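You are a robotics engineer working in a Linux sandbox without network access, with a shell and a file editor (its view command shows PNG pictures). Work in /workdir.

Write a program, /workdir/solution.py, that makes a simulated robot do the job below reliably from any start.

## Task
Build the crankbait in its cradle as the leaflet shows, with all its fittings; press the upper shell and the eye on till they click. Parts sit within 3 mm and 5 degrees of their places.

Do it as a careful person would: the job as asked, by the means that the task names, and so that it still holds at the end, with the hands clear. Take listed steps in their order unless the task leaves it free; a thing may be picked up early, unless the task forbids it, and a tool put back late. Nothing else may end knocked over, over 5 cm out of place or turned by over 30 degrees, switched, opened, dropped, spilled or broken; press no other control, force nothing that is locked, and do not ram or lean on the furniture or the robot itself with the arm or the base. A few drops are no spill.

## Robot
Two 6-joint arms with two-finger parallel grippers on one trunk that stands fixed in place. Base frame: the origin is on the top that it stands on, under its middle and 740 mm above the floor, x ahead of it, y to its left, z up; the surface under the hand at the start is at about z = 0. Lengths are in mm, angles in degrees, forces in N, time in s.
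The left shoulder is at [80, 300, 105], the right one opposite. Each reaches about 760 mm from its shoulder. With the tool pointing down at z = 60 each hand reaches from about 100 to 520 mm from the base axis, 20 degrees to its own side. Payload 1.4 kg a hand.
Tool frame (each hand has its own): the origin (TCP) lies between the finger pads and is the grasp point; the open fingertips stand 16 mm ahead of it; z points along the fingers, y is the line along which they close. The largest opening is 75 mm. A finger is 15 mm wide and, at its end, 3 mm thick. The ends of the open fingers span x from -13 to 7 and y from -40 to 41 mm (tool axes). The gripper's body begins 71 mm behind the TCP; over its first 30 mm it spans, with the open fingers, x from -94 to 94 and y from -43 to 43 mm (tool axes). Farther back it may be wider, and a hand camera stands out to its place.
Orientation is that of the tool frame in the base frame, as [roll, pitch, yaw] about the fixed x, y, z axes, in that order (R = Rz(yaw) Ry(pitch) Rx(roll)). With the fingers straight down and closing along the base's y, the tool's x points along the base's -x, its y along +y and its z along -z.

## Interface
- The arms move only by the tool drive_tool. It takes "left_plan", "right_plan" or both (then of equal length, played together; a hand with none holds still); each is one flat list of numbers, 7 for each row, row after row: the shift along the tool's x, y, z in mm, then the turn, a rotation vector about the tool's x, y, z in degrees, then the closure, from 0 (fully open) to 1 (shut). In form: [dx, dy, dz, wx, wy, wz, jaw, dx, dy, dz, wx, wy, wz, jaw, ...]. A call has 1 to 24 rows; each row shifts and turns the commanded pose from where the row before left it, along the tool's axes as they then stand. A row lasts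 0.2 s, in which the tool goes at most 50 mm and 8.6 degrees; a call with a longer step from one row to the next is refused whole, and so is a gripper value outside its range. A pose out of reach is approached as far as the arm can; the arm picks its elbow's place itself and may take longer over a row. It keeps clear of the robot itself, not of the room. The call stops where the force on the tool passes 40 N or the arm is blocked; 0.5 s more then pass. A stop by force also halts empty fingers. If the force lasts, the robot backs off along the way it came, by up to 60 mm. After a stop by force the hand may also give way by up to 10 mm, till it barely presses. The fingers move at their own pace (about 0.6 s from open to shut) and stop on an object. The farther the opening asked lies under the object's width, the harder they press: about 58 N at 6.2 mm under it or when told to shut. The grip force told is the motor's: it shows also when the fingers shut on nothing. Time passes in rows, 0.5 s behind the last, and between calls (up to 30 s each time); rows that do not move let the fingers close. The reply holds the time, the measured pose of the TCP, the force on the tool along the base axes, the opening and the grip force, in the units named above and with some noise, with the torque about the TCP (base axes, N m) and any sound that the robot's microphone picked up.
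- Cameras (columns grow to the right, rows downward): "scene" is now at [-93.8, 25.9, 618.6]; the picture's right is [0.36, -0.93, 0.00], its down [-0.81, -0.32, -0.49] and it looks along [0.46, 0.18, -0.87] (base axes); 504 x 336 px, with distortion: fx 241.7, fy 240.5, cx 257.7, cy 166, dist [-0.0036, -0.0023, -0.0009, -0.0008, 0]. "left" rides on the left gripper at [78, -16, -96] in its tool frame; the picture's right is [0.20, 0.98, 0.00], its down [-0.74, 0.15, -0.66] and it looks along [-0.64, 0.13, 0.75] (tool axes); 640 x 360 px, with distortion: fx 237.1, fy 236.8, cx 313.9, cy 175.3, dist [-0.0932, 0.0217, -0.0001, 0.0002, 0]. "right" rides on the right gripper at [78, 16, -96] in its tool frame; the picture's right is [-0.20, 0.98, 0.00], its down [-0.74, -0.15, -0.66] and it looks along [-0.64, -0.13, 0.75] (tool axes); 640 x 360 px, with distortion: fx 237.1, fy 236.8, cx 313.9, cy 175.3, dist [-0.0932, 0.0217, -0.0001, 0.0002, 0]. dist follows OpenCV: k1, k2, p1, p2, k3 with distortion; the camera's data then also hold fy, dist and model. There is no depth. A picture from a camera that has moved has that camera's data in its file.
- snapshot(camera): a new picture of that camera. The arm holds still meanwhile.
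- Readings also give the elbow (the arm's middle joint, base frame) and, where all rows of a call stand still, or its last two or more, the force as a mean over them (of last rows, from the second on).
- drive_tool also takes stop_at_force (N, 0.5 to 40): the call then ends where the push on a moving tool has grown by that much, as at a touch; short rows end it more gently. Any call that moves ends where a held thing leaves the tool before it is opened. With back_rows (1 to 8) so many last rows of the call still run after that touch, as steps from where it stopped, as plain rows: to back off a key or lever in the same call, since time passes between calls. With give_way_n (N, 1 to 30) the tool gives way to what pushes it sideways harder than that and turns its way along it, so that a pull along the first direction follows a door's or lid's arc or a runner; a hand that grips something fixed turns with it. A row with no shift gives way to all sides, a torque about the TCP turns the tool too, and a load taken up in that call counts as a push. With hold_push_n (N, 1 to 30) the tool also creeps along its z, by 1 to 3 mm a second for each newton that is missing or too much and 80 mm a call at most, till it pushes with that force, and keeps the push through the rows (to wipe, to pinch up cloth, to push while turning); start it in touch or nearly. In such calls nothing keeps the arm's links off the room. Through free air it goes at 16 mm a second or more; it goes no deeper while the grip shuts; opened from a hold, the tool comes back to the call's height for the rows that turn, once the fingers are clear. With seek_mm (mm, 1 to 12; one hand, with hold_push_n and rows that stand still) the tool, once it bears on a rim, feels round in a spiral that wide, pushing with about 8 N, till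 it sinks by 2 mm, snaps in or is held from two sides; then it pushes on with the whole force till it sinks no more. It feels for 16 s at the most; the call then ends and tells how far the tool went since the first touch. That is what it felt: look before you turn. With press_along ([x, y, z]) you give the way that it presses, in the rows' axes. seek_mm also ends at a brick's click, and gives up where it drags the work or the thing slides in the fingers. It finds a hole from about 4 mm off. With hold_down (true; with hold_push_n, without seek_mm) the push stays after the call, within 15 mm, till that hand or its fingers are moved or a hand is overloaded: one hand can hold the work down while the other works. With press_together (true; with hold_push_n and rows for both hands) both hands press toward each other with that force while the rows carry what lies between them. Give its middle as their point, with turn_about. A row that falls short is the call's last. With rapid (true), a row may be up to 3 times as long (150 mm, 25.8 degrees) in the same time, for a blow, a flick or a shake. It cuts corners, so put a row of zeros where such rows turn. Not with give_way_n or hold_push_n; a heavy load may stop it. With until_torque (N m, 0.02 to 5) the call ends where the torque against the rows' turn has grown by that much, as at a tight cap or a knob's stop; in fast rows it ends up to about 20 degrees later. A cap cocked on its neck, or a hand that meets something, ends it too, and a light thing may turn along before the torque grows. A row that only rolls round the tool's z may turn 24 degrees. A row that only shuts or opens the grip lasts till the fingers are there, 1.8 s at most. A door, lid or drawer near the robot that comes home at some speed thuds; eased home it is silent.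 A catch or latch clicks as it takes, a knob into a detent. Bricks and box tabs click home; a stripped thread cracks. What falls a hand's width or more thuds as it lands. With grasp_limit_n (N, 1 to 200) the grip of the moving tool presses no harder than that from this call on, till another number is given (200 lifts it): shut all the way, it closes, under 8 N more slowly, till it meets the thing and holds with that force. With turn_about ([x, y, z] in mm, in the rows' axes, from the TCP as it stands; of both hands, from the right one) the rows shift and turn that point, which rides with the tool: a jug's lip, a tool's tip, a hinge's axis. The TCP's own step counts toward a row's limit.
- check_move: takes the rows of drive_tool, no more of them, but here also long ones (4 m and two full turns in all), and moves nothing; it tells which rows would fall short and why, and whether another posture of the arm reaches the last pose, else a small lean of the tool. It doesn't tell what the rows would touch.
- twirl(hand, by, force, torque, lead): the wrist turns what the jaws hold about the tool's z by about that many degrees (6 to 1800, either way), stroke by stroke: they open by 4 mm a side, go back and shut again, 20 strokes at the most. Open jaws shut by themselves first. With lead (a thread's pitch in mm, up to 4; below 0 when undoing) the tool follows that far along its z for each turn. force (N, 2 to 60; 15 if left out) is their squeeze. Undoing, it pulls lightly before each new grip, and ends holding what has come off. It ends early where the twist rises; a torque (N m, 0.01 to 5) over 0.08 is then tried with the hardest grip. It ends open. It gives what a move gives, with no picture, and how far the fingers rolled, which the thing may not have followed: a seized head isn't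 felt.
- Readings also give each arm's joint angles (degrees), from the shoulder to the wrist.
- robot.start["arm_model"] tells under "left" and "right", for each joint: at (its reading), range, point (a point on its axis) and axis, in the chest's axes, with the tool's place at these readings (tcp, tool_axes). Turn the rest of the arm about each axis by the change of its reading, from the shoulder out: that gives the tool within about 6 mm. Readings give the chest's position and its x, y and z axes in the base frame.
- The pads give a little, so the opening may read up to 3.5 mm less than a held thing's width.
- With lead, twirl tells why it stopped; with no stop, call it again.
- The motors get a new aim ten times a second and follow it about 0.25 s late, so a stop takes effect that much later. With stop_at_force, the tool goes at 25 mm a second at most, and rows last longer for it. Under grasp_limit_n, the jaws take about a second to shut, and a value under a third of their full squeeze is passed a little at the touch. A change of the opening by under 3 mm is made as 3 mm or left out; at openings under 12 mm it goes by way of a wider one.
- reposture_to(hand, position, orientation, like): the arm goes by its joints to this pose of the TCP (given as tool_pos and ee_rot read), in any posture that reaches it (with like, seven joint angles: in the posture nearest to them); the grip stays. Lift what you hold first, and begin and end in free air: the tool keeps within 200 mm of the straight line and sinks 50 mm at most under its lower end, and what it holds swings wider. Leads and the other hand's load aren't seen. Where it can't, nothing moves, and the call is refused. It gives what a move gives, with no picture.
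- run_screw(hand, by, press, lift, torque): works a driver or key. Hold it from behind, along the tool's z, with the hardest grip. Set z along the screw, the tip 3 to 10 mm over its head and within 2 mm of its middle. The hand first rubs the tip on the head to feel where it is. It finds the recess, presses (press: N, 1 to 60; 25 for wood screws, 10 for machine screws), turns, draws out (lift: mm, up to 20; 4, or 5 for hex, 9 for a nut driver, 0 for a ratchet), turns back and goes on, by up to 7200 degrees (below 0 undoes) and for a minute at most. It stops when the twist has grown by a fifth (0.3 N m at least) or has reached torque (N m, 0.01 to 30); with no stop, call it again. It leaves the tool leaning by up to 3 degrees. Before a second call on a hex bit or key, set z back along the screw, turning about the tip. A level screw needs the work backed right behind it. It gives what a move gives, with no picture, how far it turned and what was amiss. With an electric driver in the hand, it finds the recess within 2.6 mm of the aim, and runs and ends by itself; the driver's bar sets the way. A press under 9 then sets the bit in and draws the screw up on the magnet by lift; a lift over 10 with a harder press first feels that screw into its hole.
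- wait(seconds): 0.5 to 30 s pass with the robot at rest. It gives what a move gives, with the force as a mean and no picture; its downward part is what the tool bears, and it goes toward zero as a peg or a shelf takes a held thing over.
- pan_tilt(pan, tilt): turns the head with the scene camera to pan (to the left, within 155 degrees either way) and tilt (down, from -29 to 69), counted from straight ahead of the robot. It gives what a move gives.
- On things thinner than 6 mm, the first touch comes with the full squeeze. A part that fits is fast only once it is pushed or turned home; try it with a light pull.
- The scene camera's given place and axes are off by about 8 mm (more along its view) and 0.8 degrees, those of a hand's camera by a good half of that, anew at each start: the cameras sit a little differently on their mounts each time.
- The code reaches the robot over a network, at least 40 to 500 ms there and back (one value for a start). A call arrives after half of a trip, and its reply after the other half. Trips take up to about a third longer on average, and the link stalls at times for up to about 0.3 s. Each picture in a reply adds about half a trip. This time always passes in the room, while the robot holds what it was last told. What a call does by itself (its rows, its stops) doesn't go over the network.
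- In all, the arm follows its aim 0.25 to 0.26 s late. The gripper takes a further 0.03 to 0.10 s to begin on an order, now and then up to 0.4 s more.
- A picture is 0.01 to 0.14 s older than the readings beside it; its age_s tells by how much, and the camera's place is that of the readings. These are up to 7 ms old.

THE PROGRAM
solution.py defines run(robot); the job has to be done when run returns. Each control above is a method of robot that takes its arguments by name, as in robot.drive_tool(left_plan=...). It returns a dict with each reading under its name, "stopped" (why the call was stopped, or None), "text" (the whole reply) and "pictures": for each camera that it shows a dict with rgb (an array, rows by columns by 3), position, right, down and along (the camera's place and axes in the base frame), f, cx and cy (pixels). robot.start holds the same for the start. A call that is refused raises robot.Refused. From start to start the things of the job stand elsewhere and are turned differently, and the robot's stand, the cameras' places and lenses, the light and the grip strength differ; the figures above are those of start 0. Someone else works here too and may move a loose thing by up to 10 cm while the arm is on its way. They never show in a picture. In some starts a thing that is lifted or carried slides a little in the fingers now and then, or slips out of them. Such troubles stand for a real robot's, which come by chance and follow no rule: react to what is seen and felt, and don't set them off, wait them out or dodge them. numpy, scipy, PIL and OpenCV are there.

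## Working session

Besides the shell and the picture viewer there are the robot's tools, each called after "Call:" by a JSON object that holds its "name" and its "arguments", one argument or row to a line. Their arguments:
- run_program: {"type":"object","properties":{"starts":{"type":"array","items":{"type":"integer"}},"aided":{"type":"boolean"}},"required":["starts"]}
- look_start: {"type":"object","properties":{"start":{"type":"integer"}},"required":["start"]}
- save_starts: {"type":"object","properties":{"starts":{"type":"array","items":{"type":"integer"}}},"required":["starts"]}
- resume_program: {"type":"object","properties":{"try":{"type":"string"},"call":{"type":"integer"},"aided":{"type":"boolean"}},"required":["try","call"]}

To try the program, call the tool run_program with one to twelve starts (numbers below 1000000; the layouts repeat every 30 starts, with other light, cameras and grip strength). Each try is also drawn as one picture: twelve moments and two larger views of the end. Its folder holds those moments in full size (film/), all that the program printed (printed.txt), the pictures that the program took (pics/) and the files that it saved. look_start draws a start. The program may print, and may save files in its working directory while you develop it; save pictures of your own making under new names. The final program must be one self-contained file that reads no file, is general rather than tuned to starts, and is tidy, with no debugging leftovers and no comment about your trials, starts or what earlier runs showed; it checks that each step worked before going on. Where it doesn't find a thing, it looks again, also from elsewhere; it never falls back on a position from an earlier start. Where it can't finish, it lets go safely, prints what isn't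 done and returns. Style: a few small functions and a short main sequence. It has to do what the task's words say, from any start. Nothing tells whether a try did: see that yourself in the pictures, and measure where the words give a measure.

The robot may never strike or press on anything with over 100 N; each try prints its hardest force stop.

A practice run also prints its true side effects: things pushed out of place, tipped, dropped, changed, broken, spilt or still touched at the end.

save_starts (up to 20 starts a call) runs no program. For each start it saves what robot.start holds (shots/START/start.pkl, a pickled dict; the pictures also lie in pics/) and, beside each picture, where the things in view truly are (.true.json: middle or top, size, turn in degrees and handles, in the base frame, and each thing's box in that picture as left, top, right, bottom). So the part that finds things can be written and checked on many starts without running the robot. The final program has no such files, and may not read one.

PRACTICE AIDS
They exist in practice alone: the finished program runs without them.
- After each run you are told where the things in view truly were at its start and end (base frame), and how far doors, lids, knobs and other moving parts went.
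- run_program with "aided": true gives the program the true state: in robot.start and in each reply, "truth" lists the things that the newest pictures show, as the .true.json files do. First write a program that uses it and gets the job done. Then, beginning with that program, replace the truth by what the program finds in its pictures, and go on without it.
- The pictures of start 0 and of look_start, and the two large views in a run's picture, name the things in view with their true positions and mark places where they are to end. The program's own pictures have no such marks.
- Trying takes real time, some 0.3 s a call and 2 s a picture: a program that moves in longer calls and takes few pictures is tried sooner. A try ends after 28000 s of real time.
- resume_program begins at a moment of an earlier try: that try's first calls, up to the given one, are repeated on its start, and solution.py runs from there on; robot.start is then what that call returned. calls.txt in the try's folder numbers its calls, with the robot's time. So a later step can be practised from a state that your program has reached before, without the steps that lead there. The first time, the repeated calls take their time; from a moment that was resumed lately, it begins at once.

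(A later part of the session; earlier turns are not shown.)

```bash
cd /workdir && cat src/d_fit.py src/e_arm.py
```

```text
# ---------------------------------------------------------------- fitting shapes to pictures

SURE = .45


class Picture:
    """A picture, where its camera stood, and what stands in the way in it."""

    def __init__(self, data, camera=None):
        self.rgb = data['rgb'].astype(np.float32)
        self.light = (self.rgb / 255) ** 2.2
        self.focal = np.array([data['f'], data.get('fy', data['f'])])
        self.centre = np.array([data['cx'], data['cy']])
        self.lens = np.array(data.get('dist', np.zeros(5)), float)
        self.size = np.array(self.rgb.shape[1::-1])
        told = frame([data['right'], data['down'], data['along']], data['position'])
        self.camera = told if camera is None else camera
        self.screens, self.above = [], None
        logs = np.log(cv2.GaussianBlur(self.rgb, (0, 0), .7) + 8)
        self.hue = logs[..., ::2] - logs[..., 1:2]
        self.hue -= np.median(self.hue[within(self.hue, [(-.5, -.1), (-.4, .1)]) & (self.rgb[..., 1] > 40)], axis=0)

    def likeness(self, shape, T, shifts=np.zeros((1, 2))):
        """The share of a shape that has its colour, at each shift."""
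        points = moved(T, shape.inner)
        uv = self.pixels(points[self.shows(points, but=shape)])
        if shape.colour is None or len(uv) < 5:
            return np.ones(len(shifts))
        return within(sample(self.hue, uv[:, None] + shifts), shape.colour).mean(0)

    @property
    def eye(self):
        return self.camera[:3, 3]

    def pixels(self, points):
        p = moved(inv(self.camera), points)
        depth = np.maximum(p[..., 2], 1e-3)
        x, y = np.clip(p[..., 0] / depth, -3, 3), np.clip(p[..., 1] / depth, -3, 3)
        k1, k2, p1, p2, _ = self.lens
        r = x * x + y * y
        grow = 1 + k1 * r + k2 * r * r
        return np.stack([x * grow + 2 * p1 * x * y + p2 * (r + 2 * x * x),
                         y * grow + 2 * p2 * x * y + p1 * (r + 2 * y * y)], -1) * self.focal + self.centre

    def rays(self, pixels):
        K = np.diag([*self.focal, 1.])
        K[:2, 2] = self.centre
        flat = cv2.undistortPointsIter(np.array(pixels, float).reshape(-1, 1, 2), K, self.lens,
                                       None, None, (3, 30, 1e-6))[:, 0]
        return unit(np.c_[flat, np.ones(len(flat))] @ self.camera[:3, :3].T)

    def on_level(self, pixels, z):
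        rays = self.rays(pixels)
        return self.eye + rays * (z - self.eye[2]) / np.minimum(rays[:, 2:], -1e-3)

    def shows(self, points, but=None, border=4):
        """Which points are in the frame and behind none of the screens."""
        uv = self.pixels(points)
        seen = ((uv > border) & (uv < self.size - 1 - border)).all(1)
        for shape, T, margin in self.screens:
            if shape is not but:
                seen &= ~shape.hides(moved(inv(T), self.eye), moved(inv(T), points), margin)
        return seen

    def edges(self, shape, T):
        """A shape's visible edges: their points on it, pixels, normals and tints."""
        points, ways, tints = shape.edges(moved(inv(T), self.eye))
        k = self.shows(moved(T, points), but=shape)
        uv = self.pixels(moved(T, points[k]))
        way = unit(self.pixels(moved(T, points[k] + .1 * ways[k])) - uv)
        return points[k], uv, np.c_[-way[:, 1], way[:, 0]], tints[k]


def within(hue, colour):
    return ((hue > np.array(colour)[:, 0]) & (hue < np.array(colour)[:, 1])).all(-1)


def sample(image, uv, how=cv2.INTER_LINEAR):
    uv = uv.astype(np.float32)
    return cv2.remap(image, uv[..., 0], uv[..., 1], how, borderMode=cv2.BORDER_REPLICATE)


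def contrast(slope, tints):
    """The strength of colour slopes (edge, place, colour) of the kind that the tints ask."""
    wanted = np.einsum('ijk,ik->ij', slope, unit(tints))
    return np.where(tints.any(1)[:, None], wanted, norm(slope, axis=2))


def find_edges(picture, uv, normals, tints, reach):
    """How far along each normal the edge truly lies, and how much to trust that."""
    s = np.arange(-reach - 3, reach + 3.01, .25)
    line = uv[:, None] + s[:, None] * normals[:, None]
    aside = normals[:, None, ::-1] * [.6, -.6]
    light = sum(sample(picture.light, line + k * aside, cv2.INTER_CUBIC) for k in (-1, 0, 1)) / 3
    shade = np.maximum(light, 1e-6) ** (1 / 2.2) * 255
    strength = contrast(4 * gaussian_filter1d(shade, 2, axis=1, order=1), tints)
    peak = (strength >= np.roll(strength, 1, 1)) & (strength >= np.roll(strength, -1, 1)) & (abs(s) <= reach)
    rank = np.sqrt(np.maximum(strength, 0)) * np.exp(-.7 * (s / reach) ** 2) * peak
    k, rows = rank.argmax(1), np.arange(len(uv))
    slope = gaussian_filter1d(light, 2, axis=1, order=1)
    inside = shade[rows, np.maximum(k - 8, 0)] + 10
    kind = np.where(tints.any(1)[:, None], tints / inside ** 1.2, slope[rows, k])
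    slope = np.maximum(np.einsum('ijk,ik->ij', slope, kind), 0) + 1e-15
    offset = s[k]
    for _ in range(4):
        weight = slope * np.exp(-.5 * (s - offset[:, None]) ** 2)
        offset = weight @ s / weight.sum(1)
    trust = np.clip((strength[rows, k] - 2.5) / 8, 0, 1) * peak[rows, k] * (abs(offset - s[k]) < 1)
    glare = ((shade.min(2) > 250) & (abs(s - offset[:, None]) < 2)).any(1)
    return offset, trust * np.where(glare, .3, 1)


class Fit:
    """A pose, the share of the edges that bear it out, and how well it is known."""

    def __init__(self, T, score=0., count=0, cov=None):
        self.T, self.score, self.count, self.cov = T, score, count, cov


def best(fits):
    return max(fits, key=lambda found: found.score, default=Fit(None))


def spread(*sigmas):
    return np.diag(np.square(np.array(sigmas, float)))


def upright(T, *sigmas):
    """A spread along the base's axes, told in the axes of a pose."""
    R = block_diag(T[:3, :3], T[:3, :3])
    return R.T @ spread(*sigmas) @ R


def fit(views, T, cov, reaches=(4, 3, 2, 1.5), prior=None):
    """Moves a pose till its shape's edges lie on those in the views (picture, shape).

    A seventh unknown takes up that all edges may seem a little too far out.
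    """
    prior = T if prior is None else prior
    firmness = np.linalg.inv(block_diag(cov, .15 ** 2))
    for reach in reaches:
        J, miss, trust = [np.zeros((0, 7))], [[]], [[]]
        for picture, shape in views:
            points, uv, normals, tints = picture.edges(shape, T)
            if len(points):
                offset, weight = find_edges(picture, uv, normals, tints, reach)
                J.append(np.stack([((picture.pixels(moved(T @ step(d), points)) - uv) * normals).sum(1) / .01
                                   for d in .01 * np.eye(6)] + [np.ones(len(uv))], 1))
                miss.append(offset)
                trust.append(weight)
        J, miss, trust = np.vstack(J), np.concatenate(miss), np.concatenate(trust)
        off, change = np.r_[unstep(inv(prior) @ T), 0], np.zeros(7)
        for width in np.geomspace(reach, max(.3, reach / 5), 5):
            weight = trust / (1 + ((miss - J @ change) / width) ** 2) ** 2 / .4 ** 2
            H = J.T @ (weight[:, None] * J) + firmness
            change = np.linalg.solve(H, J.T @ (weight * miss) - firmness @ off)
        T = T @ step(change[:6])
    agree = np.minimum(1, 2 * trust) * np.exp(-((miss - J @ change) / .8) ** 4)
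    colour = min(1, 6 * views[0][0].likeness(views[0][1], T)[0])
    return Fit(T, colour * agree.sum() / max(len(agree), 15), len(agree), np.linalg.inv(H)[:6, :6])


def slide(picture, shape, T, reach):
    """The best shift of a shape across the picture, up to a reach in pixels: (score, pose)."""
    points, uv, normals, tints = picture.edges(shape, T)
    if len(points) < 10:
        return 0., T
    k = np.linspace(0, len(points) - 1, min(len(points), 120)).astype(int)
    uv, normals, tints = uv[k], normals[k], tints[k]
    stride = 1 if reach < 16 else 2
    s = np.arange(-reach, reach + 1, stride)
    shifts = np.stack(np.meshgrid(s, s), -1).reshape(-1, 2)
    soft = cv2.GaussianBlur(picture.rgb, (0, 0), .5 + .6 * stride)
    spots = uv[:, None] + shifts
    slope = (sample(soft, spots + normals[:, None]) - sample(soft, spots - normals[:, None])) / 2
    score = np.tanh(contrast(slope, tints) / 7).mean(0) - .05 * (shifts ** 2).sum(1) / reach ** 2
    score += .8 * np.minimum(picture.likeness(shape, T, shifts), .25)
    a, b = picture.rays([uv.mean(0), uv.mean(0) + shifts[score.argmax()]])
    return score.max(), at(*picture.eye) @ turn(*np.degrees(np.cross(a, b))) @ at(*-picture.eye) @ T


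def locate(picture, shape, guesses, cov, reach=12, keep=3):
    """The best fit of a shape near any of the guessed poses, with a spread in its own axes or sigmas in the base's."""
    slid = sorted(((*slide(picture, shape, T, reach), T) for T in guesses), key=lambda s: -s[0])
    fits = [fit([(picture, shape)], T, cov if np.ndim(cov) == 2 else upright(guess, *cov), (6, 4, 3, 2, 1.5), guess)
            for _, T, guess in slid[:keep]]
    return best(fits)



# ---------------------------------------------------------------- the arms

DOWN = turn(y=180)
JOINTS = [0, 1, 3, 4, 5, 6]
SLACK = np.array([.25, .7, .6, .5, .5, .5])
WIGGLE = np.outer([*np.linspace(2.1, .9, 10) * (-1) ** np.arange(10), 0], [.3, .7, -.55, .5, .55, .5])


def hand(x, y, z, yaw=0., lean=0.):
    """A tool pose with the fingers down, leaning toward the heading yaw."""
    return at(x, y, z, yaw) @ turn(y=-lean) @ DOWN


class Errors:
    """A Kalman filter for the gap between the arms' readings and the truth.

    For each arm it holds the joints' zeros and sag, the base's and the tool's
    offset, and a drift that holds only near the last posture. For each landmark
    it holds x, y and yaw.
    """
    ARM = np.array([1, 1.5, 1.5, 2.5, 2, 1.5, 0, 1, 1.5, 3, 3, 0, 3, 3, 3, .5, .7, .05,
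                    1, 1, 2, .5, .5, .5, .7, .7, .7, .2, .2, .2])

    def __init__(self):
        self.x, self.cov = np.zeros(0), np.zeros((0, 0))

    def add(self, values, sigmas):
        self.x, self.cov = np.r_[self.x, values], block_diag(self.cov, spread(*sigmas))
        return np.arange(len(self.x) - len(values), len(self.x))

    def fade(self, slots, kept, sigmas):
        scale = np.ones(len(self.x))
        scale[slots] = kept
        self.x, self.cov = self.x * scale, self.cov * np.outer(scale, scale)
        self.cov[slots, slots] += (1 - kept ** 2) * sigmas ** 2

    def learn(self, miss, slots, noise):
        """Takes in that miss(), which depends on these slots, should be zero, unless that is too unlikely."""
        def miss_at(x):
            self.x = x
            return miss()

        old, J = self.x, np.zeros((6, len(self.x)))
        now = miss_at(old)
        J[:, slots] = np.array([miss_at(old + d) - now for d in .01 * np.eye(len(old))[slots]]).T / .01
        firmness = np.linalg.inv(J @ self.cov @ J.T + noise)
        gain, x = self.cov @ J.T @ firmness, old
        for _ in range(3):
            surprise = miss_at(x) + J @ (old - x)
            x = old - gain @ surprise
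        likely = surprise @ firmness @ surprise < 80
        self.x, self.cov = (x, self.cov - gain @ J @ self.cov) if likely else (old, self.cov)
        return likely


class Mark:
    """The place of a landmark, kept in the filter."""

    def __init__(self, errors, T):
        self.errors, self.slots = errors, errors.add([*T[:2, 3], yaw_of(T)], [20, 20, 8])

    @property
    def T(self):
        x, y, yaw = self.errors.x[self.slots]
        return at(x, y, 0, yaw)


class Linkage:
    """An arm's joints. Angles and poses may come in stacks."""

    def __init__(self, model, chest):
        self.rest, self.range, axes, points = (np.array(model[k], float)[JOINTS] for k in ('at', 'range', 'axis', 'point'))
        self.axes, self.points = unit(axes), points + chest
        self.tool = frame(model['tool_axes'], np.add(model['tcp'], chest))
        self.twists = np.zeros((6, 4, 4))
        self.twists[:, :3, :3] = np.cross(np.eye(3), self.axes[:, None])
        self.twists[:, :3, 3] = np.cross(self.points, self.axes)
        base, shoulder, elbow, hinge, swivel, roll = self.points
        wrist = roll + self.axes[5] * ((swivel - roll) @ self.axes[5])
        self.wrist = inv(self.tool) @ [*wrist, 1]
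        self.shoulder = (shoulder - base)[2] + 1j * norm((shoulder - base)[:2])
        self.senses = np.sign(self.axes[range(6), [2, 1, 1, 1, 0, 2]])
        self.lengths = norm(elbow - shoulder), norm(hinge - elbow), norm(wrist - hinge)

    def chain(self, q):
        """The tool's pose, and each joint's axis and place."""
        a = np.radians(q - self.rest)[..., None, None]
        links = np.eye(4) + np.sin(a) * self.twists + (1 - np.cos(a)) * (self.twists @ self.twists)
        for j in range(1, 6):
            links[..., j, :, :] = links[..., j - 1, :, :] @ links[..., j, :, :]
        axes, points = ((links[..., :3, :3] @ v[..., None])[..., 0] for v in (self.axes, self.points))
        return links[..., 5, :, :] @ self.tool, axes, points + links[..., :3, 3]

    def pose(self, q, errors=None):
        """The tool's pose as it reads or, given the arm's errors, as it truly is."""
        T, axes, points = self.chain(q)
        if errors is None:
            return T
        lever = np.cross(axes, (T @ [-30, 0, -110, 1])[..., None, :3] - points)[..., 2] / 300
        bent = self.chain(q + errors[:6] + errors[6:12] * lever)[0]
        return step(errors[12:18]) @ bent @ step(errors[18:24] + errors[24:])

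    def bends(self, T):
        """The angles between the links for a pose, by the plain geometry of the arm."""
        wrist = (T @ self.wrist)[..., :3] - self.points[0]
        heading = np.arctan2(wrist[..., 1], wrist[..., 0])
        x, y, z = ((T[..., 0, k] + 1j * T[..., 1, k]) * np.exp(-1j * heading) for k in range(3))
        pitch = np.arctan2(-z.real, -T[..., 2, 2])
        upper, fore, drop = self.lengths
        reach = wrist[..., 2] + 1j * norm(wrist[..., :2], axis=-1) - self.shoulder + drop * np.exp(1j * pitch)
        elbow = np.arccos(np.clip((abs(reach) ** 2 - upper ** 2 - fore ** 2) / (2 * upper * fore), -1, 1))
        lift = np.angle(reach / (upper + fore * np.exp(1j * elbow)))
        swivel, roll = np.arctan2(z.imag, np.hypot(z.real, T[..., 2, 2])), np.arctan2(-x.imag, y.imag)
        return self.senses * np.degrees(np.stack([heading, lift, elbow, pitch - lift - elbow, swivel, roll], -1))

    def solve(self, T, errors=None, rounds=5):
        """The angles for a pose, and the room that they have."""
        zero, aim = self.rest - self.bends(self.tool), T
        for _ in range(rounds):
            aim = aim @ np.linalg.solve(self.pose(zero + self.bends(aim), errors), T)
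        q = zero + self.bends(aim)
        return q, self.room(q, aim)

    def room(self, q, T):
        """How many degrees a posture keeps from the limits, a stretched elbow and the wrist over the base."""
        out = norm(((T @ self.wrist)[..., :3] - self.points[0])[..., :2], axis=-1)
        ends = np.minimum(q - self.range[:, 0], self.range[:, 1] - q).min(-1)
        return np.minimum(ends, np.minimum((q[..., 2] - 25) / 2, (out - 45) / 4))


class Arm:
    """One arm, steered in its joints: q is where they read, aim where they are told to go."""

    def __init__(self, robot, side, errors):
        self.robot, self.side, self.errors = robot, side, errors
        self.links = Linkage(robot.start['arm_model'][side], robot.start['chest position'])
        self.slots = errors.add(0 * Errors.ARM, Errors.ARM)
        self.read(robot.start)
        self.aim, self.seen_at, self.trim, self.jaw, self.load = self.q, self.q, np.zeros(6), 0., None
        self.mount = inv(self.links.pose(self.q)) @ Picture(robot.start['pictures'][side]).camera
        self.told_mount, self.parked, self.clicks, self.gripping = self.mount, False, 0, 0.

    def read(self, reply):
        T = at(*reply[self.side + '_tool_pos'])
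        T[:3, :3] = Rotation.from_euler('xyz', reply[self.side + '_ee_rot'], degrees=True).as_matrix()
        self.q = self.links.solve(T)[0]
        self.opening, self.push = reply[self.side + '_opening'], reply[self.side + '_contact_force'][2]

    def pose(self, q):
        return self.links.pose(q, self.errors.x[self.slots])

    @property
    def T(self):
        return self.pose(self.q)

    def solve(self, T, rounds=4):
        return self.links.solve(T, self.errors.x[self.slots], rounds)

    def rows(self, path):
        """Rows that take the aim through these angles; steps that are too long are halved."""
        path = np.vstack([self.aim, *path])
        while True:
            poses = self.links.pose(path)
            rows = np.array([[*unstep(inv(a) @ b), self.jaw] for a, b in zip(poses, poses[1:])])
            long = np.nonzero((norm(rows[:, :3], axis=1) > 45) | (norm(rows[:, 3:6], axis=1) > 8.3))[0]
            if not len(long):
                return rows
            path = np.insert(path, long + 1, (path[long] + path[long + 1]) / 2, axis=0)

    def play(self, path, **options):
        """Runs the joints through these angles; false if the arm was stopped."""
        path = np.clip(np.array(path) - self.trim, *(self.links.range + (.3, -.3)).T)
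        rows, self.parked = self.rows(path), False
        for k in range(0, len(rows), 24):
            reply = self.robot.drive_tool(**{self.side + '_plan': rows[k:k + 24].ravel().tolist()}, **options)
            self.read(reply)
            self.clicks += 'click' in reply['text']
            halted = reply['stopped'] or 'out of reach' in reply['text']
            self.aim = self.q if halted or 'hold_push_n' in options else path[-1]
            if self.load and self.opening < self.gripping / 2:
                raise Trouble(f'the {self.load.name} slipped out')
            if halted:
                return False
        return True

    def line(self, T, pace=12):
        """Angles along the straight way to a pose."""
        start = self.T
        way = unstep(inv(start) @ T)
        count = int(max(norm(way[:3]) / pace, norm(way[3:]) / 5)) + 1
        path, room = self.solve(np.array([start @ step(way * (k + 1) / count) for k in range(count)]))
        if room[-1] < -1.5:
            raise Trouble(f'the {self.side} arm does not reach there')
        return path

    def lead(self, path):
        """A path with each joint led by as much as its friction holds it back."""
        return path + SLACK * np.clip((path - np.vstack([self.q, path[:-1]])) * len(path) / .1, -1, 1)

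    def move(self, T, pace=12):
        path = self.line(T, pace)
        return self.play([*self.lead(path), self.lead(path)[-1], path[-1]])

    def settle(self, T, free=True):
        """Goes to a pose exactly: a dying wiggle of all joints gets past their friction."""
        for _ in range(3):
            path = self.line(T)
            self.play([*self.lead(path), *(path[-1] + WIGGLE * self.links.senses)])
            miss = np.clip(self.q - path[-1], -1.5, 1.5) * free
            self.trim = self.trim + miss * np.where(abs(miss) > .45, .8, .3)
            if abs(miss).max() < .55:
                break

    def set_jaws(self, opening, force=200):
        self.jaw = float(np.clip(1 - opening / 75, 0, 1))
        self.play([self.aim + self.trim], grasp_limit_n=force)

    def snapshot(self):
        picture = Picture(self.robot.snapshot(camera=self.side)['pictures'][self.side])
        picture.arm = self
        picture.q = self.q = self.links.solve(picture.camera @ inv(self.told_mount))[0]
        self.errors.fade(self.slots[24:], .8 * np.exp(-norm(self.q - self.seen_at) / 25), Errors.ARM[24:])
        self.seen_at = self.q
        return picture
```

```bash
cd /workdir && cat src/f_parts.py src/g_bench.py src/h_plan.py
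```

```text
# ---------------------------------------------------------------- the parts and the ways to hold them

PAD = np.array([(7, -30), (7, 16), (-4.5, 16), (-47, -30)])


class Grip:
    """A tool pose in a part's frame, and the part's width between the pads."""

    def __init__(self, T, width, cost=0.):
        self.T, self.width, self.cost = T, width, cost


def pinch(x, y, z, low, yaw, lean):
    """The tool pose with the pads on a point and the fingertips no lower than low."""
    corners = moved(hand(0, 0, 0, 0, lean), np.insert(PAD, 1, 0, axis=1))
    lowest = corners[:, 2].argmin()
    height = corners[:, 2] - corners[lowest, 2]
    near = np.interp(z - low, height[lowest::-1], corners[lowest::-1, 0])
    far = np.interp(z - low, height[lowest:], corners[lowest:, 0])
    return at(x, y, low, yaw) @ hand(-min((near + far) / 2, near + 8), 0, -corners[lowest, 2], 0, lean)


def pinches(width, yaws, *holds):
    """Grips at every lean for each hold (x, y, z, low, cost)."""
    return [Grip(pinch(*hold, yaw, lean), width, cost) for *hold, cost in holds for yaw in yaws
            for lean in range(-30, 41, 10)]


def shell_grips(z, *depths):
    return [grip for x in (-15, -30, 0, -45, 18)
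            for grip in pinches(2 * half_width(x) + 1, (0, 180), *[(x, 0, z, low, cost + abs(x + 15) / 10)
                                                                   for low, cost in depths])]


def slug_grips(width):
    return [Grip(hand(0, 0, z, 0, lean) @ at(-1.25, 0, -13.5), width, cost)
            for z, cost in [(15, 0), (17.5, 1)] for lean in range(-65, 66, 5)]


class Thing:
    """Something on the table. Its pose T, once known, may ride on an arm, a mark or another thing."""

    def __init__(self, name, shape):
        self.name, self.whole, self.host, self.anchor, self.offset, self.seen = name, shape, None, None, None, False
        self.slug, self.shell = shape in (WEIGHT, RATTLE), shape in (LOWER, UPPER)
        self.round, self.small = self.slug or shape is EYE, np.ptp(shape.corners[:, 0]) < 100

    @property
    def shape(self):
        return self.whole.sunk if self.host and self.anchor is self.host else self.whole

    @property
    def known(self):
        return self.offset is not None

    @property
    def middle(self):
        return moved(self.T, self.shape.middle)

    @property
    def T(self):
        return self.offset if self.anchor is None else self.anchor.T @ self.offset

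    def forget(self):
        self.anchor = self.offset = None

    def put(self, T, anchor=None):
        self.anchor, self.offset = anchor, T if anchor is None else inv(anchor.T) @ T


class Part(Thing):
    """A thing that goes to a seat on its host; it starts to engage at a depth over that seat."""

    def __init__(self, name, shape, host, seat, depth, grips, on_board=None):
        super().__init__(name, shape)
        self.host, self.seat, self.depth, self.grips, self.on_board = host, seat, depth, grips, on_board
        self.foot, self.placed, self.flat = shape.corners[:, 2].min(), False, False
        self.rise = 3 if self.slug else 2 if shape is EYE else 0
        self.shiny = shape.colour in (GREY, BRASS)
        self.corner = {HANGER: ((8, 3), (1, 1), (-10, 6)), FIN: ((0, 6.5), (-1, 1), (-6, -10))}.get(shape)
        self.spots = [(0, 0), (-45, 0), (50, 0)] if shape is UPPER else [(0, 0)] if shape is EYE else []

    @property
    def goal(self):
        return self.host.T @ self.seat

    def twins(self, T):
        """The poses that look the same as this one."""
        turns = [turn(z=yaw) for yaw in range(0, 360, 15)] if self.round else [at()]
        flips = [at(), at(z=20) @ turn(x=180)] if self.slug else [at()]
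        return np.array([T @ flip @ spin for flip in flips for spin in turns])


def leaflet(cradle):
    """The parts in the order in which they go in."""
    lower = Part('lower shell', LOWER, cradle, at(z=24), 8, shell_grips(-3, (-8.5, 0), (-5, 3)))
    upper = Part('upper shell', UPPER, lower, at(), 10, shell_grips(6, (1.8, 0), (4.5, 3)))
    slugs = [Part(f'{name} {k % 2 + 1}', shape, lower, at(x, y, -10.5), 10.5, slug_grips(2 * radius - 1.2))
             for k, ((x, y, radius), (name, shape)) in
             enumerate(zip(POCKETS, 2 * [('weight', WEIGHT)] + 2 * [('rattle', RATTLE)]))]
    by_ring = pinches(12.2, (90, -90), (0, -18.5, 1.5, -2.5, 0), (0, -20, 1.5, -2.5, 1), (0, -18.5, 1.5, -.6, 2),
                      (0, -18.5, 1.5, .3, 4))
    hangers = [Part(f'hanger {k + 1}', HANGER, lower, at(x, y, -3), 3, by_ring, at(-66 + 50 * k, -52, 22.3))
               for k, (x, y) in enumerate(RECESSES)]
    by_blade = pinches(44, (0, 180), (52, 0, 1.5, -2.5, 0), (52, 0, 1.5, -.6, 2), (52, 0, 1.5, .3, 4))
    return [lower, *slugs, *hangers,
            Part('lip', LIP, lower, SLIT @ at(1.2), 11, pinches(2.8, (0, 180), (14, 0, 7, 2, 0), (29, 0, 4, -4, 1)), at(-75, 6, 26)),
            Part('fin', FIN, lower, at(65, 0, -3), 3, by_blade, at(21, -60, 22)),
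            upper,
            Part('eye', EYE, upper, at(*SOCKET, 10), 4, pinches(12, [0], (0, 0, 5.5, 2.8, 0)), at(45, 10, 18))]


# ---------------------------------------------------------------- what is known of the table

CORNER, CELLS = np.array([-150, -750]), np.array([900, 1600])


def cells(points):
    k = np.clip((points[..., :2] - CORNER + .5).astype(int), 0, CELLS - 1)
    return k[..., 0], k[..., 1]


def grown(image, radius):
    return cv2.dilate(image, cv2.getStructuringElement(cv2.MORPH_ELLIPSE, (2 * radius + 1,) * 2))


def heap(heights, solid):
    """Raises a height map to the top of a convex solid."""
    faces = np.unique(ConvexHull(solid).equations.round(5), axis=0)
    (x0, y0, _), (x1, y1, _) = np.floor(solid.min(0)), np.ceil(solid.max(0))
    grid = np.mgrid[x0:x1 + 1, y0:y1 + 1].reshape(2, -1).T
    meet = (.5 - grid @ faces[:, :2].T - faces[:, 3]) / (faces[:, 2] + 1e-7)
    top, bottom = meet[:, faces[:, 2] >= 0].min(1), meet[:, faces[:, 2] < 0].max(1)
    k = cells(grid[top > bottom])
    heights[k] = np.maximum(heights[k], top[top > bottom] - .5)


class Bench:
    """The arms, and the things on the table as far as they are known."""

    def __init__(self, robot):
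        self.robot, self.errors = robot, Errors()
        self.arms = [Arm(robot, side, self.errors) for side in ('left', 'right')]
        self.cradle, self.board = Thing('cradle', CRADLE), Thing('board', BOARD)
        self.parts = leaflet(self.cradle)
        self.things = [self.cradle, self.board, *self.parts]
        self.clutter = self.boards = self.table = None

    def known(self):
        return [thing for thing in self.things if thing.known]

    def solid(self, things=None, but=None):
        """A height map of these things, or of all that are known to lie on the table."""
        heights = np.full(CELLS, -1, np.float32)
        for thing in self.things if things is None else things:
            if thing.known and thing is not but and thing.anchor not in self.arms:
                for solid in thing.shape.solids + thing.shape.supports:
                    heap(heights, moved(thing.T, solid))
        return heights

    def ground(self, but=None):
        """Two height maps: what a hand must not touch, and what it had better keep off."""
        heights = self.solid(but=but)
        return grown(heights, 1), np.maximum(grown(heights, 5) + 3, self.clutter)

    def floor(self, part):
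        """A height map of what a part may lie on."""
        heights = self.solid([self.cradle, self.board, self.parts[0]], part)
        return np.maximum(heights, 12 * self.boards.repeat(2, 0).repeat(2, 1))

    def mark(self, thing, T):
        """Makes a level thing a landmark."""
        thing.anchor, thing.offset = Mark(self.errors, T), at(z=T[2, 3])

    def stage(self, picture, arm):
        """Tells a picture where its camera truly stood, and what may hide things in it."""
        picture.camera = arm.T @ arm.mount
        picture.screens = [(shape(a.opening), a.T, margin) for a in self.arms if not a.parked or a is arm
                           for shape, margin in [(fingers, 1), (palm, 3)]]
        picture.screens += [(thing.shape, thing.T, -1 if thing.shape in (LOWER, UPPER) else .5) for thing in self.known()]

    def sight(self, arm, picture, thing):
        """Learns from how a landmark shows; false if it does not show."""
        self.errors.cov[thing.anchor.slots, thing.anchor.slots] += (.05, .05, .02) if thing in self.parts else .005
        if norm(thing.T[:3, 3] - picture.eye) > 520 or len(picture.edges(thing.shape, thing.T)[0]) < 70:
            return False
        loose = spread(10, 10, 10, 4, 4, 4)
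        found = locate(picture, thing.shape, [thing.T], loose, 6)
        if found.score < .6:
            found = locate(picture, thing.shape, [thing.T @ turn(z=yaw) for yaw in range(-8, 9, 2)], loose, 36)
        if found.score < .55 or found.count < 60:
            return False
        shown = inv(found.T) @ picture.camera
        return self.errors.learn(lambda: unstep(shown @ inv(arm.T @ arm.mount) @ thing.T),
                                 np.r_[arm.slots, thing.anchor.slots],
                                 3 * found.cov + spread(.1, .1, .1, .1, .1, .05))

    def look(self, arm):
        """Takes a picture with a hand's camera and sets the arm's errors by the landmarks in it."""
        picture = arm.snapshot()
        for thing in self.things:
            if isinstance(thing.anchor, Mark):
                self.stage(picture, arm)
                thing.seen = self.sight(arm, picture, thing)
        self.stage(picture, arm)
        return picture


# ---------------------------------------------------------------- planning

GAP, HOVER = 6, 36
PARKED = np.array([-20, -45, 115, 80, 90, 0])


def hand_cloud():
    """Points on the hand with its fingers shut, and the way that each goes as they open."""
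    finger = [(x, y, z) for z in (16, 13, 10, 6, 2, -3, -9, -16, -23, -30, -38)
              for x in np.linspace(7, np.interp(z, [-46, -30, -9, 16], [-70, -47, -27, -4.5]), 5)
              for y in np.linspace(0, GAP + np.interp(z, [-46, -30, -9, 16], [30, 16.2, 7.7, 2.8]), 3)]
    body = [*itertools.product(np.linspace(-90, 7, 9), np.linspace(-52, 52, 9), [-46]),
            *itertools.product((62, 78, 94), (-32, 0, 32), (-80, -112)),
            *np.vstack([level(circle(-44, 0, 42, 8), z) for z in (-100, -150, -200)])]
    return (np.vstack([finger, np.multiply(finger, (1, -1, 1)), body]),
            np.repeat([(0, .5, 0), (0, -.5, 0), (0, 0, 0)], [len(finger), len(finger), len(body)], axis=0))


HAND, SPREAD = hand_cloud()


def sunk(maps, tools, clouds):
    """How deep the points that ride on each tool pose lie under each height map."""
    points = clouds @ tools[:, :3, :3].swapaxes(1, 2) + tools[:, None, :3, 3]
    k = cells(points)
    return [(heights[k] - points[..., 2]).max(1) for heights in maps]


def effort(arm, tools, widths, ground, hover=HOVER):
    """How awkward each tool pose is; infinite where it cannot be had."""
    shape, widths = tools.shape[:-2], np.broadcast_to(widths, tools.shape[:-2]).ravel()
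    tools = tools.reshape(-1, 4, 4)
    cost = np.full(len(tools), np.inf)
    likely = np.nonzero((arm.links.solve(tools, rounds=0)[1] > -8) & (tools[:, 2, 2] < -.5))[0]
    for k in np.array_split(likely, len(likely) // 1000 + 1):
        room = np.minimum(arm.solve(tools[k], 2)[1] - 2.5, arm.solve(at(z=hover) @ tools[k], 2)[1])
        hard, soft = sunk(ground, tools[k], HAND + widths[k, None, None] * SPREAD)
        steep = np.maximum(-tools[k, 2, :3] @ unit(np.array([-78, 0, 112])), .2)
        cost[k] = np.where((room > 0) & (hard < .1), np.minimum(1 / steep ** 2 - 1, 7) + 4 * (1 + tools[k, 2, 2])
                           + np.maximum(8 - room, 0) / 3 + np.maximum(soft, 0) / 4, np.inf)
    return cost.reshape(shape)


def free_stops(part, ground):
    """Poses for a part on the bare mat (spot, yaw), and how tight a place each is."""
    room = cv2.distanceTransform((ground[1] < 3).astype(np.uint8), cv2.DIST_L2, 5)
    spots = np.mgrid[130:460:30, -330:460:30].reshape(2, -1).T
    spots = spots[np.argsort(norm(spots - (200, 0), axis=1))]
    stops = np.array([at(*spot, -part.foot) for spot in spots])[:, None] @ [turn(z=yaw) for yaw in range(0, 360, 15)]
    corners = np.vstack(part.shape.solids)
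    body = np.vstack([corners, (corners + corners.mean(0)) / 2])
    room = room[cells(body @ stops[..., :3, :3].swapaxes(-1, -2) + stops[..., None, :3, 3])].min(-1)
    good = np.nonzero(room.max(1) > 12)[0][:36]
    return stops[good], np.where(room > 8, np.maximum(30 - room, 0) / 4, np.inf)[good]


def route(bench, part, aside=False):
    """A part's next move, to its seat or to a stop on the mat: arm, grip, pose to take, pose to leave, is it the seat."""
    ground, holder = bench.ground(part), part.anchor if part.anchor in bench.arms else None
    grips = part.grips + ([Grip(inv(part.offset), holder.opening)] if holder else [])
    G, widths, extra = (np.array([getattr(grip, key) for grip in grips]) for key in ('T', 'width', 'cost'))

    def table(poses, wanted):
        cost = np.full(poses.shape[:-2] + wanted.shape, np.inf)
        for a, (arm, k) in enumerate(zip(bench.arms, wanted)):
            cost[..., a, k] = effort(arm, poses[..., None, :, :] @ G[k], widths[k], ground) + extra[k] / 2
        return cost

    every = np.ones((2, len(grips)), bool)
    starts, ends = part.twins(part.T), part.twins(at(z=part.rise) @ part.goal)
    take, give = table(starts, every & (not holder)), table(ends, every)
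    if holder:
        take[0, bench.arms.index(holder), -1] = 0
    total = take.min(0) + give + 1000 * aside
    seats, bother = len(ends), 20 if part.shape is LIP else 7 if part.slug else 12
    if total.min() > bother + 2:
        stops, tight = free_stops(part, ground)
        onward = (table(stops, np.isfinite(give.min(0))) + give.min(0)).min((2, 3))
        onward = onward.min(1, keepdims=True) if part.round else onward
        onward = np.minimum(onward, 40 + norm(stops[..., :3, 3] - part.goal[:3, 3], axis=-1) / 20) + tight
        for tilt in (0, -8, 8, -16, 16) if part.slug and abs(part.T[2, 2]) < .8 or part.slug and holder else (0,):
            leave = at(z=abs(tilt) / 9) @ stops @ turn(y=tilt)
            cost = take.min(0) + table(at(z=2) @ leave, np.isfinite(take.min(0))) + onward[..., None, None]
            total = np.concatenate([total, cost.reshape(-1, *every.shape) + bother + (tilt / 10) ** 2])
            ends = np.concatenate([ends, leave.reshape(-1, 4, 4)])
    if not np.isfinite(total.min()):
        raise Trouble(f'no hand can move the {part.name}')
    end, a, g = np.unravel_index(total.argmin(), total.shape)
    return bench.arms[a], grips[g], starts[take[:, a, g].argmin()], ends[end], end < seats


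def swing(bench, arm, goal):
    """Takes an arm to joint angles, over what stands on the table."""
    cloud = HAND + arm.opening * SPREAD
    if arm.load:
        cloud = np.vstack([cloud, *(moved(arm.load.offset, solid) for solid in arm.load.shape.solids)])
    start, ground = arm.aim + arm.trim, bench.ground()[1:]
    s = np.linspace(0, 1, 41)[:, None]
    bump, options = np.minimum(1, 6 * np.minimum(s, 1 - s)), []
    for lift in (0, 3, 6, 10, 15, 22, 30, 40):
        path = start + (goal - start) * (np.clip(1.25 * s - .125, 0, 1) if lift else s) - bump * [0, lift, 0, 0, 0, 0]
        path[:, 1] = np.maximum(path[:, 1], min(-50, start[1], goal[1]))
        poses = arm.pose(path)
        away = np.minimum(*(norm(poses[:, :2, 3] - end[:2, 3], axis=1) for end in poses[[0, -1]]))
        depth = sunk(ground, poses, cloud)[0] + np.minimum(8 + away / 2, 30)
        cramp = np.maximum(-arm.links.room(path, poses), 0).sum()
        options.append((np.maximum(depth, 0).sum() + 100 * cramp + lift, lift, path, poses))
    _, _, path, poses = min(options, key=lambda option: option[:2])
    hops = np.array([unstep(inv(a) @ b) for a, b in zip(poses, poses[1:])])
    rows = np.r_[0, np.cumsum(np.maximum(norm(hops[:, :3], axis=1) / 38, norm(hops[:, 3:], axis=1) / 7.5) + 1e-6)]
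    marks = np.linspace(0, rows[-1], int(rows[-1]) + 2)[1:]
    if not arm.play(np.array([np.interp(marks, rows, angles) for angles in path.T]).T):
        raise Trouble(f'the {arm.side} arm was stopped on its way')


def park(bench, arm):
    if not arm.parked:
        swing(bench, arm, PARKED)
        arm.parked = True


def travel(bench, arm, T):
    """Takes a hand to a pose in free air, with the other one out of the way."""
    park(bench, bench.arms[arm is bench.arms[0]])
    swing(bench, arm, arm.solve(T)[0])


def view(bench, point, distance, arms=None, shun=None):
    """Looks at a point from about a distance, if told so from another side than that of an earlier eye."""
    ground, options = [heights + 25 for heights in bench.ground()], []
    turned = np.array([hand(0, 0, 0, yaw, lean) for yaw in range(0, 360, 15) for lean in range(-30, 56, 5)])
    for arm, farther, aside in itertools.product(arms or bench.arms, (1, .85, 1.25), (0, -.55, .55)):
        cameras, tools = turned @ arm.mount, turned.copy()
        rays = cameras[:, :3, :3] @ unit(np.array([aside, -.35, 1]))
        tools[:, :3, 3] = point - farther * distance * rays - cameras[:, :3, 3]
        cost = effort(arm, tools, 75, ground, 0) + 3 * arm.parked + 8 * abs(farther - 1) + 3 * abs(aside)
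        cost += abs(arm.links.solve(tools, rounds=0)[0] - arm.q).max(1) / 100 + 6 * (1 + rays[:, 2])
        if shun is not None:
            cost += 12 * np.maximum(0, 1 - norm(rays - unit(point - shun), axis=1) / .6)
        options.append((cost.min(), arm, tools[cost.argmin()]))
    cost, arm, T = min(options, key=lambda option: option[0])
    if not np.isfinite(cost):
        raise Trouble('no hand camera can look there')
    travel(bench, arm, T)
    return bench.look(arm)
```

```bash
cd /workdir && cat src/i_find.py src/z_main.py
```

```text
# ---------------------------------------------------------------- finding the things

GRID = np.stack(np.mgrid[-150:750:2, -750:850:2], -1)
WORK = ((GRID > (110, -560)) & (GRID < (570, 620))).all(-1)


def from_above(picture):
    """The hues that a picture shows at the boards' height, over the grid; NaN where it shows none."""
    if picture.above is None:
        hue, points = picture.hue.copy(), np.dstack([GRID, np.full(WORK.shape, 12)])
        for shape, T, _ in picture.screens[:2]:
            for solid in shape.solids:
                cv2.fillConvexPoly(hue, cv2.convexHull(picture.pixels(moved(T, solid)).astype(np.int32)), (np.nan,) * 2)
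        hue[[0, -1]] = hue[:, [0, -1]] = np.nan
        picture.above = sample(hue, picture.pixels(points))
        picture.above[norm(points - picture.eye, axis=2) > 560] = np.nan
    return picture.above


def depth_in(mask):
    return 2 * np.minimum(cv2.distanceTransform(mask.astype(np.uint8), cv2.DIST_L2, 5), 1000)


def chart(bench, pictures):
    """Maps the clutter: all that is neither mat nor known rises steeply, and a wall may stand where the mat ends."""
    hues = np.array([from_above(picture) for picture in pictures]).reshape(-1, *GRID.shape)
    mat, wood = within(hues, MAT).any(0), within(hues, WOOD).any(0)
    known = grown(bench.solid()[::2, ::2], 6) > 0
    heights = np.minimum(3 * depth_in(~(mat | wood | known)), 300)
    unseen = np.isnan(hues[..., 0]).all(0)
    heights[unseen] = np.minimum(heights, np.maximum(70, 2 * (GRID[..., 0] - 420)))[unseen]
    bench.boards = grown(depth_in(wood & ~mat), 1) > 3
    end = GRID[0, mat.sum(0) > 60, 1].min(initial=-450)
    heights = np.maximum(heights, 10 * (end + 105 - GRID[..., 1]))
    heights = np.maximum(heights, 18 * (bench.boards & (bench.solid([bench.board])[::2, ::2] < 0)))
    bench.clutter = heights.astype(np.float32).repeat(2, 0).repeat(2, 1)


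def sharp(picture):
    return np.isfinite(from_above(picture)[..., 0]) & (norm(GRID - picture.eye[:2], axis=2) < 270)


def survey(bench, zone, pictures=()):
    """Looks from above at every spot of a zone that the pictures lack, and gives the new ones as they come."""
    unseen = zone & ~np.any([sharp(picture) for picture in pictures], axis=0)
    for arm in sorted(bench.arms, key=lambda arm: arm.parked):
        while (gaps := depth_in(unseen) * (GRID[..., 1] * arm.links.points[0, 1] > -5000)).max() > 14:
            point = GRID[np.unravel_index(gaps.argmax(), gaps.shape)]
            unseen &= norm(GRID - point, axis=2) > 40
            with contextlib.suppress(Trouble):
                picture = view(bench, np.r_[point, 0], 300, [arm])
                unseen &= ~sharp(picture)
                yield picture


def stencils(shape, yaw):
    """Two filters that average over a shape's outline from above, and over a band around it."""
    solids = [moved(turn(z=yaw), solid - shape.middle)[:, 1::-1] / 2 for solid in shape.solids + shape.supports]
    half = int(abs(np.vstack(solids)).max()) + 9
    inside = np.zeros((2 * half + 1,) * 2, np.float32)
    for solid in solids:
        cv2.fillConvexPoly(inside, cv2.convexHull((solid + half + .5).astype(np.int32)), 1)
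    around = grown(inside, 8) - grown(inside, 4)
    return inside / inside.sum(), around / around.sum()


def clues(bench, thing, pictures):
    """Where the pictures show a patch of a thing's colour and size on bare ground: points and yaws, best first."""
    others = [other for other in bench.parts if other is not thing and not (other.placed and other.shell)]
    allowed = WORK & (grown(bench.solid(others)[::2, ::2], 2) < 0)
    cradle = (bench.solid([bench.cradle], thing)[::2, ::2] > 0) & (thing.shape.colour is not GREY)
    like, bare, total = np.zeros((3, *WORK.shape), np.float32)
    for picture in pictures:
        hue = from_above(picture)
        weight = np.isfinite(hue[..., 0]) / (((GRID - picture.eye[:2]) ** 2).sum(2) / 200 ** 2 + 1) ** 2
        patch = within(hue, thing.shape.colour)
        like += weight * patch
        bare += weight * ((within(hue, MAT) | within(hue, WOOD) | cradle) & ~patch)
        total += weight
    like, bare = like / (total + .01), (bare + .005) / (total + .01)
    yaws = [0] if thing.round else range(0, 180, 15)
    answers = np.array([cv2.filter2D(like, -1, inside) * cv2.filter2D(bare, -1, around) ** (4 if thing.small else 2)
                        for yaw in yaws for inside, around in [stencils(thing.shape, yaw)]])
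    best = cv2.GaussianBlur(answers.max(0), (0, 0), 1)
    peaks = np.argwhere((best > .03) & (best == cv2.dilate(best, np.ones((9 if thing.small else 41,) * 2))) & allowed)
    return [(np.r_[GRID[i, j], 12], yaws[answers[:, i, j].argmax()]) for i, j in sorted(peaks, key=lambda k: -best[tuple(k)])]


def stances(thing, yaw):
    """The ways in which a thing may lie at about a yaw."""
    if thing.round:
        return [at(), *(turn(z=yaw) @ turn(y=90) for yaw in range(0, 180, 30))]
    tilts = [(0, 0), (14, 0), (-14, 0), (0, 7), (0, -7)] if thing.shell else [(0, 0), (90, 0)][:1 + (thing.shape is LIP)]
    return [turn(z=yaw + quarter + off) @ turn(*tilt) for quarter in range(0, 360, 90 if thing.shape is BOARD else 180)
            for off in (-6, 0, 6) for tilt in tilts]


def lying(thing, stance, floor, eye, point):
    """A thing's pose when it lies in a stance on the floor, behind a point as seen from an eye."""
    T = stance @ at(*-thing.shape.middle)
    rise = -moved(T, thing.shape.corners)[:, 2].min()
    for z in np.arange(26., -1, -2):
        middle = eye + (point - eye) * (z + rise - eye[2]) / (point[2] - eye[2])
        if floor[cells(middle)] > z - 1.5:
            break
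    return at(*middle) @ T


def match(bench, thing, pictures, point, yaw):
    """The best fit of a thing about a point, in the pictures that show it best."""
    floor = bench.floor(thing) if isinstance(thing, Part) else np.zeros(CELLS)
    outline = moved(at(*point, yaw), 1.2 * (thing.shape.corners - thing.shape.middle))
    pictures = sorted(pictures, key=lambda picture: -picture.shows(outline).mean() ** 3 / norm(point - picture.eye))
    sigmas = (8, 8, 1.5, 3, 3, 12) if thing.small else (15, 15, 10, 8, 8, 8)
    return best(locate(picture, thing.shape, [lying(thing, stance, floor, picture.eye, point) for stance in stances(thing, yaw)],
                       sigmas, 10 if thing.small else 16) for picture in pictures[:2])


def spot(bench, thing, pictures, tries=2):
    """The best fit of a thing anywhere in the pictures."""
    return best(match(bench, thing, pictures, *clue) for clue in clues(bench, thing, pictures)[:tries])


def examine(bench, part):
    """Fixes a part's pose from two sides; false if it is not in sight there."""
    eye, cov = None, None
    for _ in range(4):
        picture = view(bench, part.middle, 150 if part.small else 210, shun=eye)
        eye = picture.eye
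        if cov is None:
            found = locate(picture, part.shape, [part.T], (5, 5, 5, 6, 6, 8), 16)
            if found.score < (.55 if part.anchor is part.host else .85):
                found = best([found, match(bench, part, [picture], part.middle, yaw_of(part.T))])
            if found.score < .55:
                found = best([found, spot(bench, part, [picture])])
        else:
            found = locate(picture, part.shape, [part.T], cov + spread(.7, .7, .7, .5, .5, .5), 12)
        if found.score > SURE:
            part.put(found.T, part.anchor)
            if cov is not None:
                return True
        cov = 2 * found.cov if found.score > SURE else None
    return False


def candidates(bench, part):
    """Poses in which to look for a part: the one it had, then those that a new survey shows."""
    if part.anchor is part.host:
        yield part.T
        part.put(part.T, bench.table)
    if part.known:
        yield part.T
    part.forget()
    pictures = list(survey(bench, WORK))
    for clue in clues(bench, part, pictures)[:4]:
        yield match(bench, part, pictures, *clue).T


def find(bench, part):
    """Makes sure where a part lies, and how."""
    for T in candidates(bench, part):
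        part.put(T, part.anchor or bench.table)
        if examine(bench, part):
            return
    part.forget()
    raise Trouble(f'the {part.name} is not to be found')


def level_off(bench, part):
    """If a part seems to rest flat on something, takes that to be exactly so."""
    part.put(part.T, bench.table)
    T, middle, floor = part.T, part.middle, bench.floor(part)
    axis = T[:3, abs(T[2, :3]).argmax()]
    askew = np.degrees(np.cross(axis * np.sign(axis[2]), UP))
    T = at(*middle) @ turn(*askew) @ at(*-middle) @ T
    foot = moved(T, part.shape.corners)[:, 2].min()
    under = np.r_[0, np.maximum(floor[cells(middle + level(circle(0, 0, 4, 8), 0))] - .3, 0).round()]
    rest = under[abs(under - foot).argmin()]
    part.flat = norm(askew) < (9 if part.round else 3) and abs(rest - foot) < 3.5 and not part.shell
    if part.flat:
        part.put(at(z=rest - foot) @ T, part.anchor)


def landmark(bench, thing, pictures):
    """Looks for the cradle or the board in the pictures, and marks it if a closer look bears it out."""
    for clue in clues(bench, thing, pictures)[:2]:
        found = match(bench, thing, pictures, *clue)
        if found.score > .6:
            picture = view(bench, moved(found.T, thing.shape.middle), 250)
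            found = spot(bench, thing, [picture])
            if found.score > .75 and (thing is bench.cradle or locate(picture, RINGS, [found.T], [1] * 6, 1).score > .6):
                bench.mark(thing, at(*found.T[:2, 3], 0, yaw_of(found.T)))
                bench.stage(picture, picture.arm)
                return bench.sight(picture.arm, picture, thing)
    return False


def find_cradle(bench):
    bench.cradle.forget()
    middle = WORK & (abs(GRID[..., 1]) < 200) & (abs(GRID[..., 0] - 330) < 80)
    for picture in itertools.chain(survey(bench, middle), survey(bench, WORK)):
        if landmark(bench, bench.cradle, [picture]):
            return
    raise Trouble('the cradle is not to be found')


def take_stock(bench):
    """Learns the arms' errors at the cradle, then where everything lies."""
    chart(bench, [])
    find_cradle(bench)
    bench.table, pictures = bench.cradle.anchor, []
    for arm in sorted(bench.arms, key=lambda arm: arm.parked):
        for distance in (300, 220, 170):
            pictures.append(view(bench, bench.cradle.middle, distance, [arm], pictures[-1].eye if pictures else None))
    for picture in survey(bench, WORK, pictures):
        pictures.append(picture)
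        chart(bench, pictures)
    if landmark(bench, bench.board, pictures):
        for part in bench.parts:
            if part.on_board is not None:
                part.anchor, part.offset, part.flat = bench.board.anchor, part.on_board, True
    for picture in pictures:
        picture.camera, picture.above = picture.arm.pose(picture.q) @ picture.arm.mount, None
    for part in sorted(bench.parts, key=lambda part: part.small):
        if not part.known and (found := spot(bench, part, pictures, 1)).T is not None:
            part.put(found.T, bench.table)
    chart(bench, pictures)


# ---------------------------------------------------------------- the job

def recover(bench):
    """After trouble: gives up a part that has left the fingers, and lifts the hands clear."""
    for arm in bench.arms:
        if arm.load and arm.opening < arm.gripping / 2:
            part, arm.load = arm.load, None
            part.put(at(z=12 - part.middle[2]) @ part.T, bench.table)
        if not arm.parked and arm.T[2, 3] < 90:
            rise(arm)


def advance(bench, part):
    """Brings a part one step nearer to its seat; true once it is there."""
    if part.anchor not in bench.arms:
        if not (part.flat and part.anchor is bench.board.anchor):
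            find(bench, part)
            if seated(part, 6 if part.spots else 0):
                return not part.spots or any(press(bench, part, spot) for spot in part.spots)
            level_off(bench, part)
        pick(bench, part)
    place(bench, part)
    return False


def install(bench, part):
    for _ in range(12):
        try:
            if advance(bench, part):
                break
        except Trouble as trouble:
            print(f'{trouble}; trying again')
            part.flat = False
            recover(bench)
    else:
        raise Trouble(f'the {part.name} would not go in')
    part.placed = True
    if part.shell:
        bench.mark(part, at(*part.T[:2, 3], part.goal[2, 3], yaw_of(part.T)))
    else:
        part.put(part.goal, part.host)


def run(robot):
    bench = Bench(robot)
    try:
        for arm in bench.arms:
            calibrate(arm)
        take_stock(bench)
        for part in bench.parts:
            install(bench, part)
    except Trouble as trouble:
        print(f'Stopped: {trouble}. Not done:', ', '.join(part.name for part in bench.parts if not part.placed))
    for arm in bench.arms:
        park(bench, arm)
```

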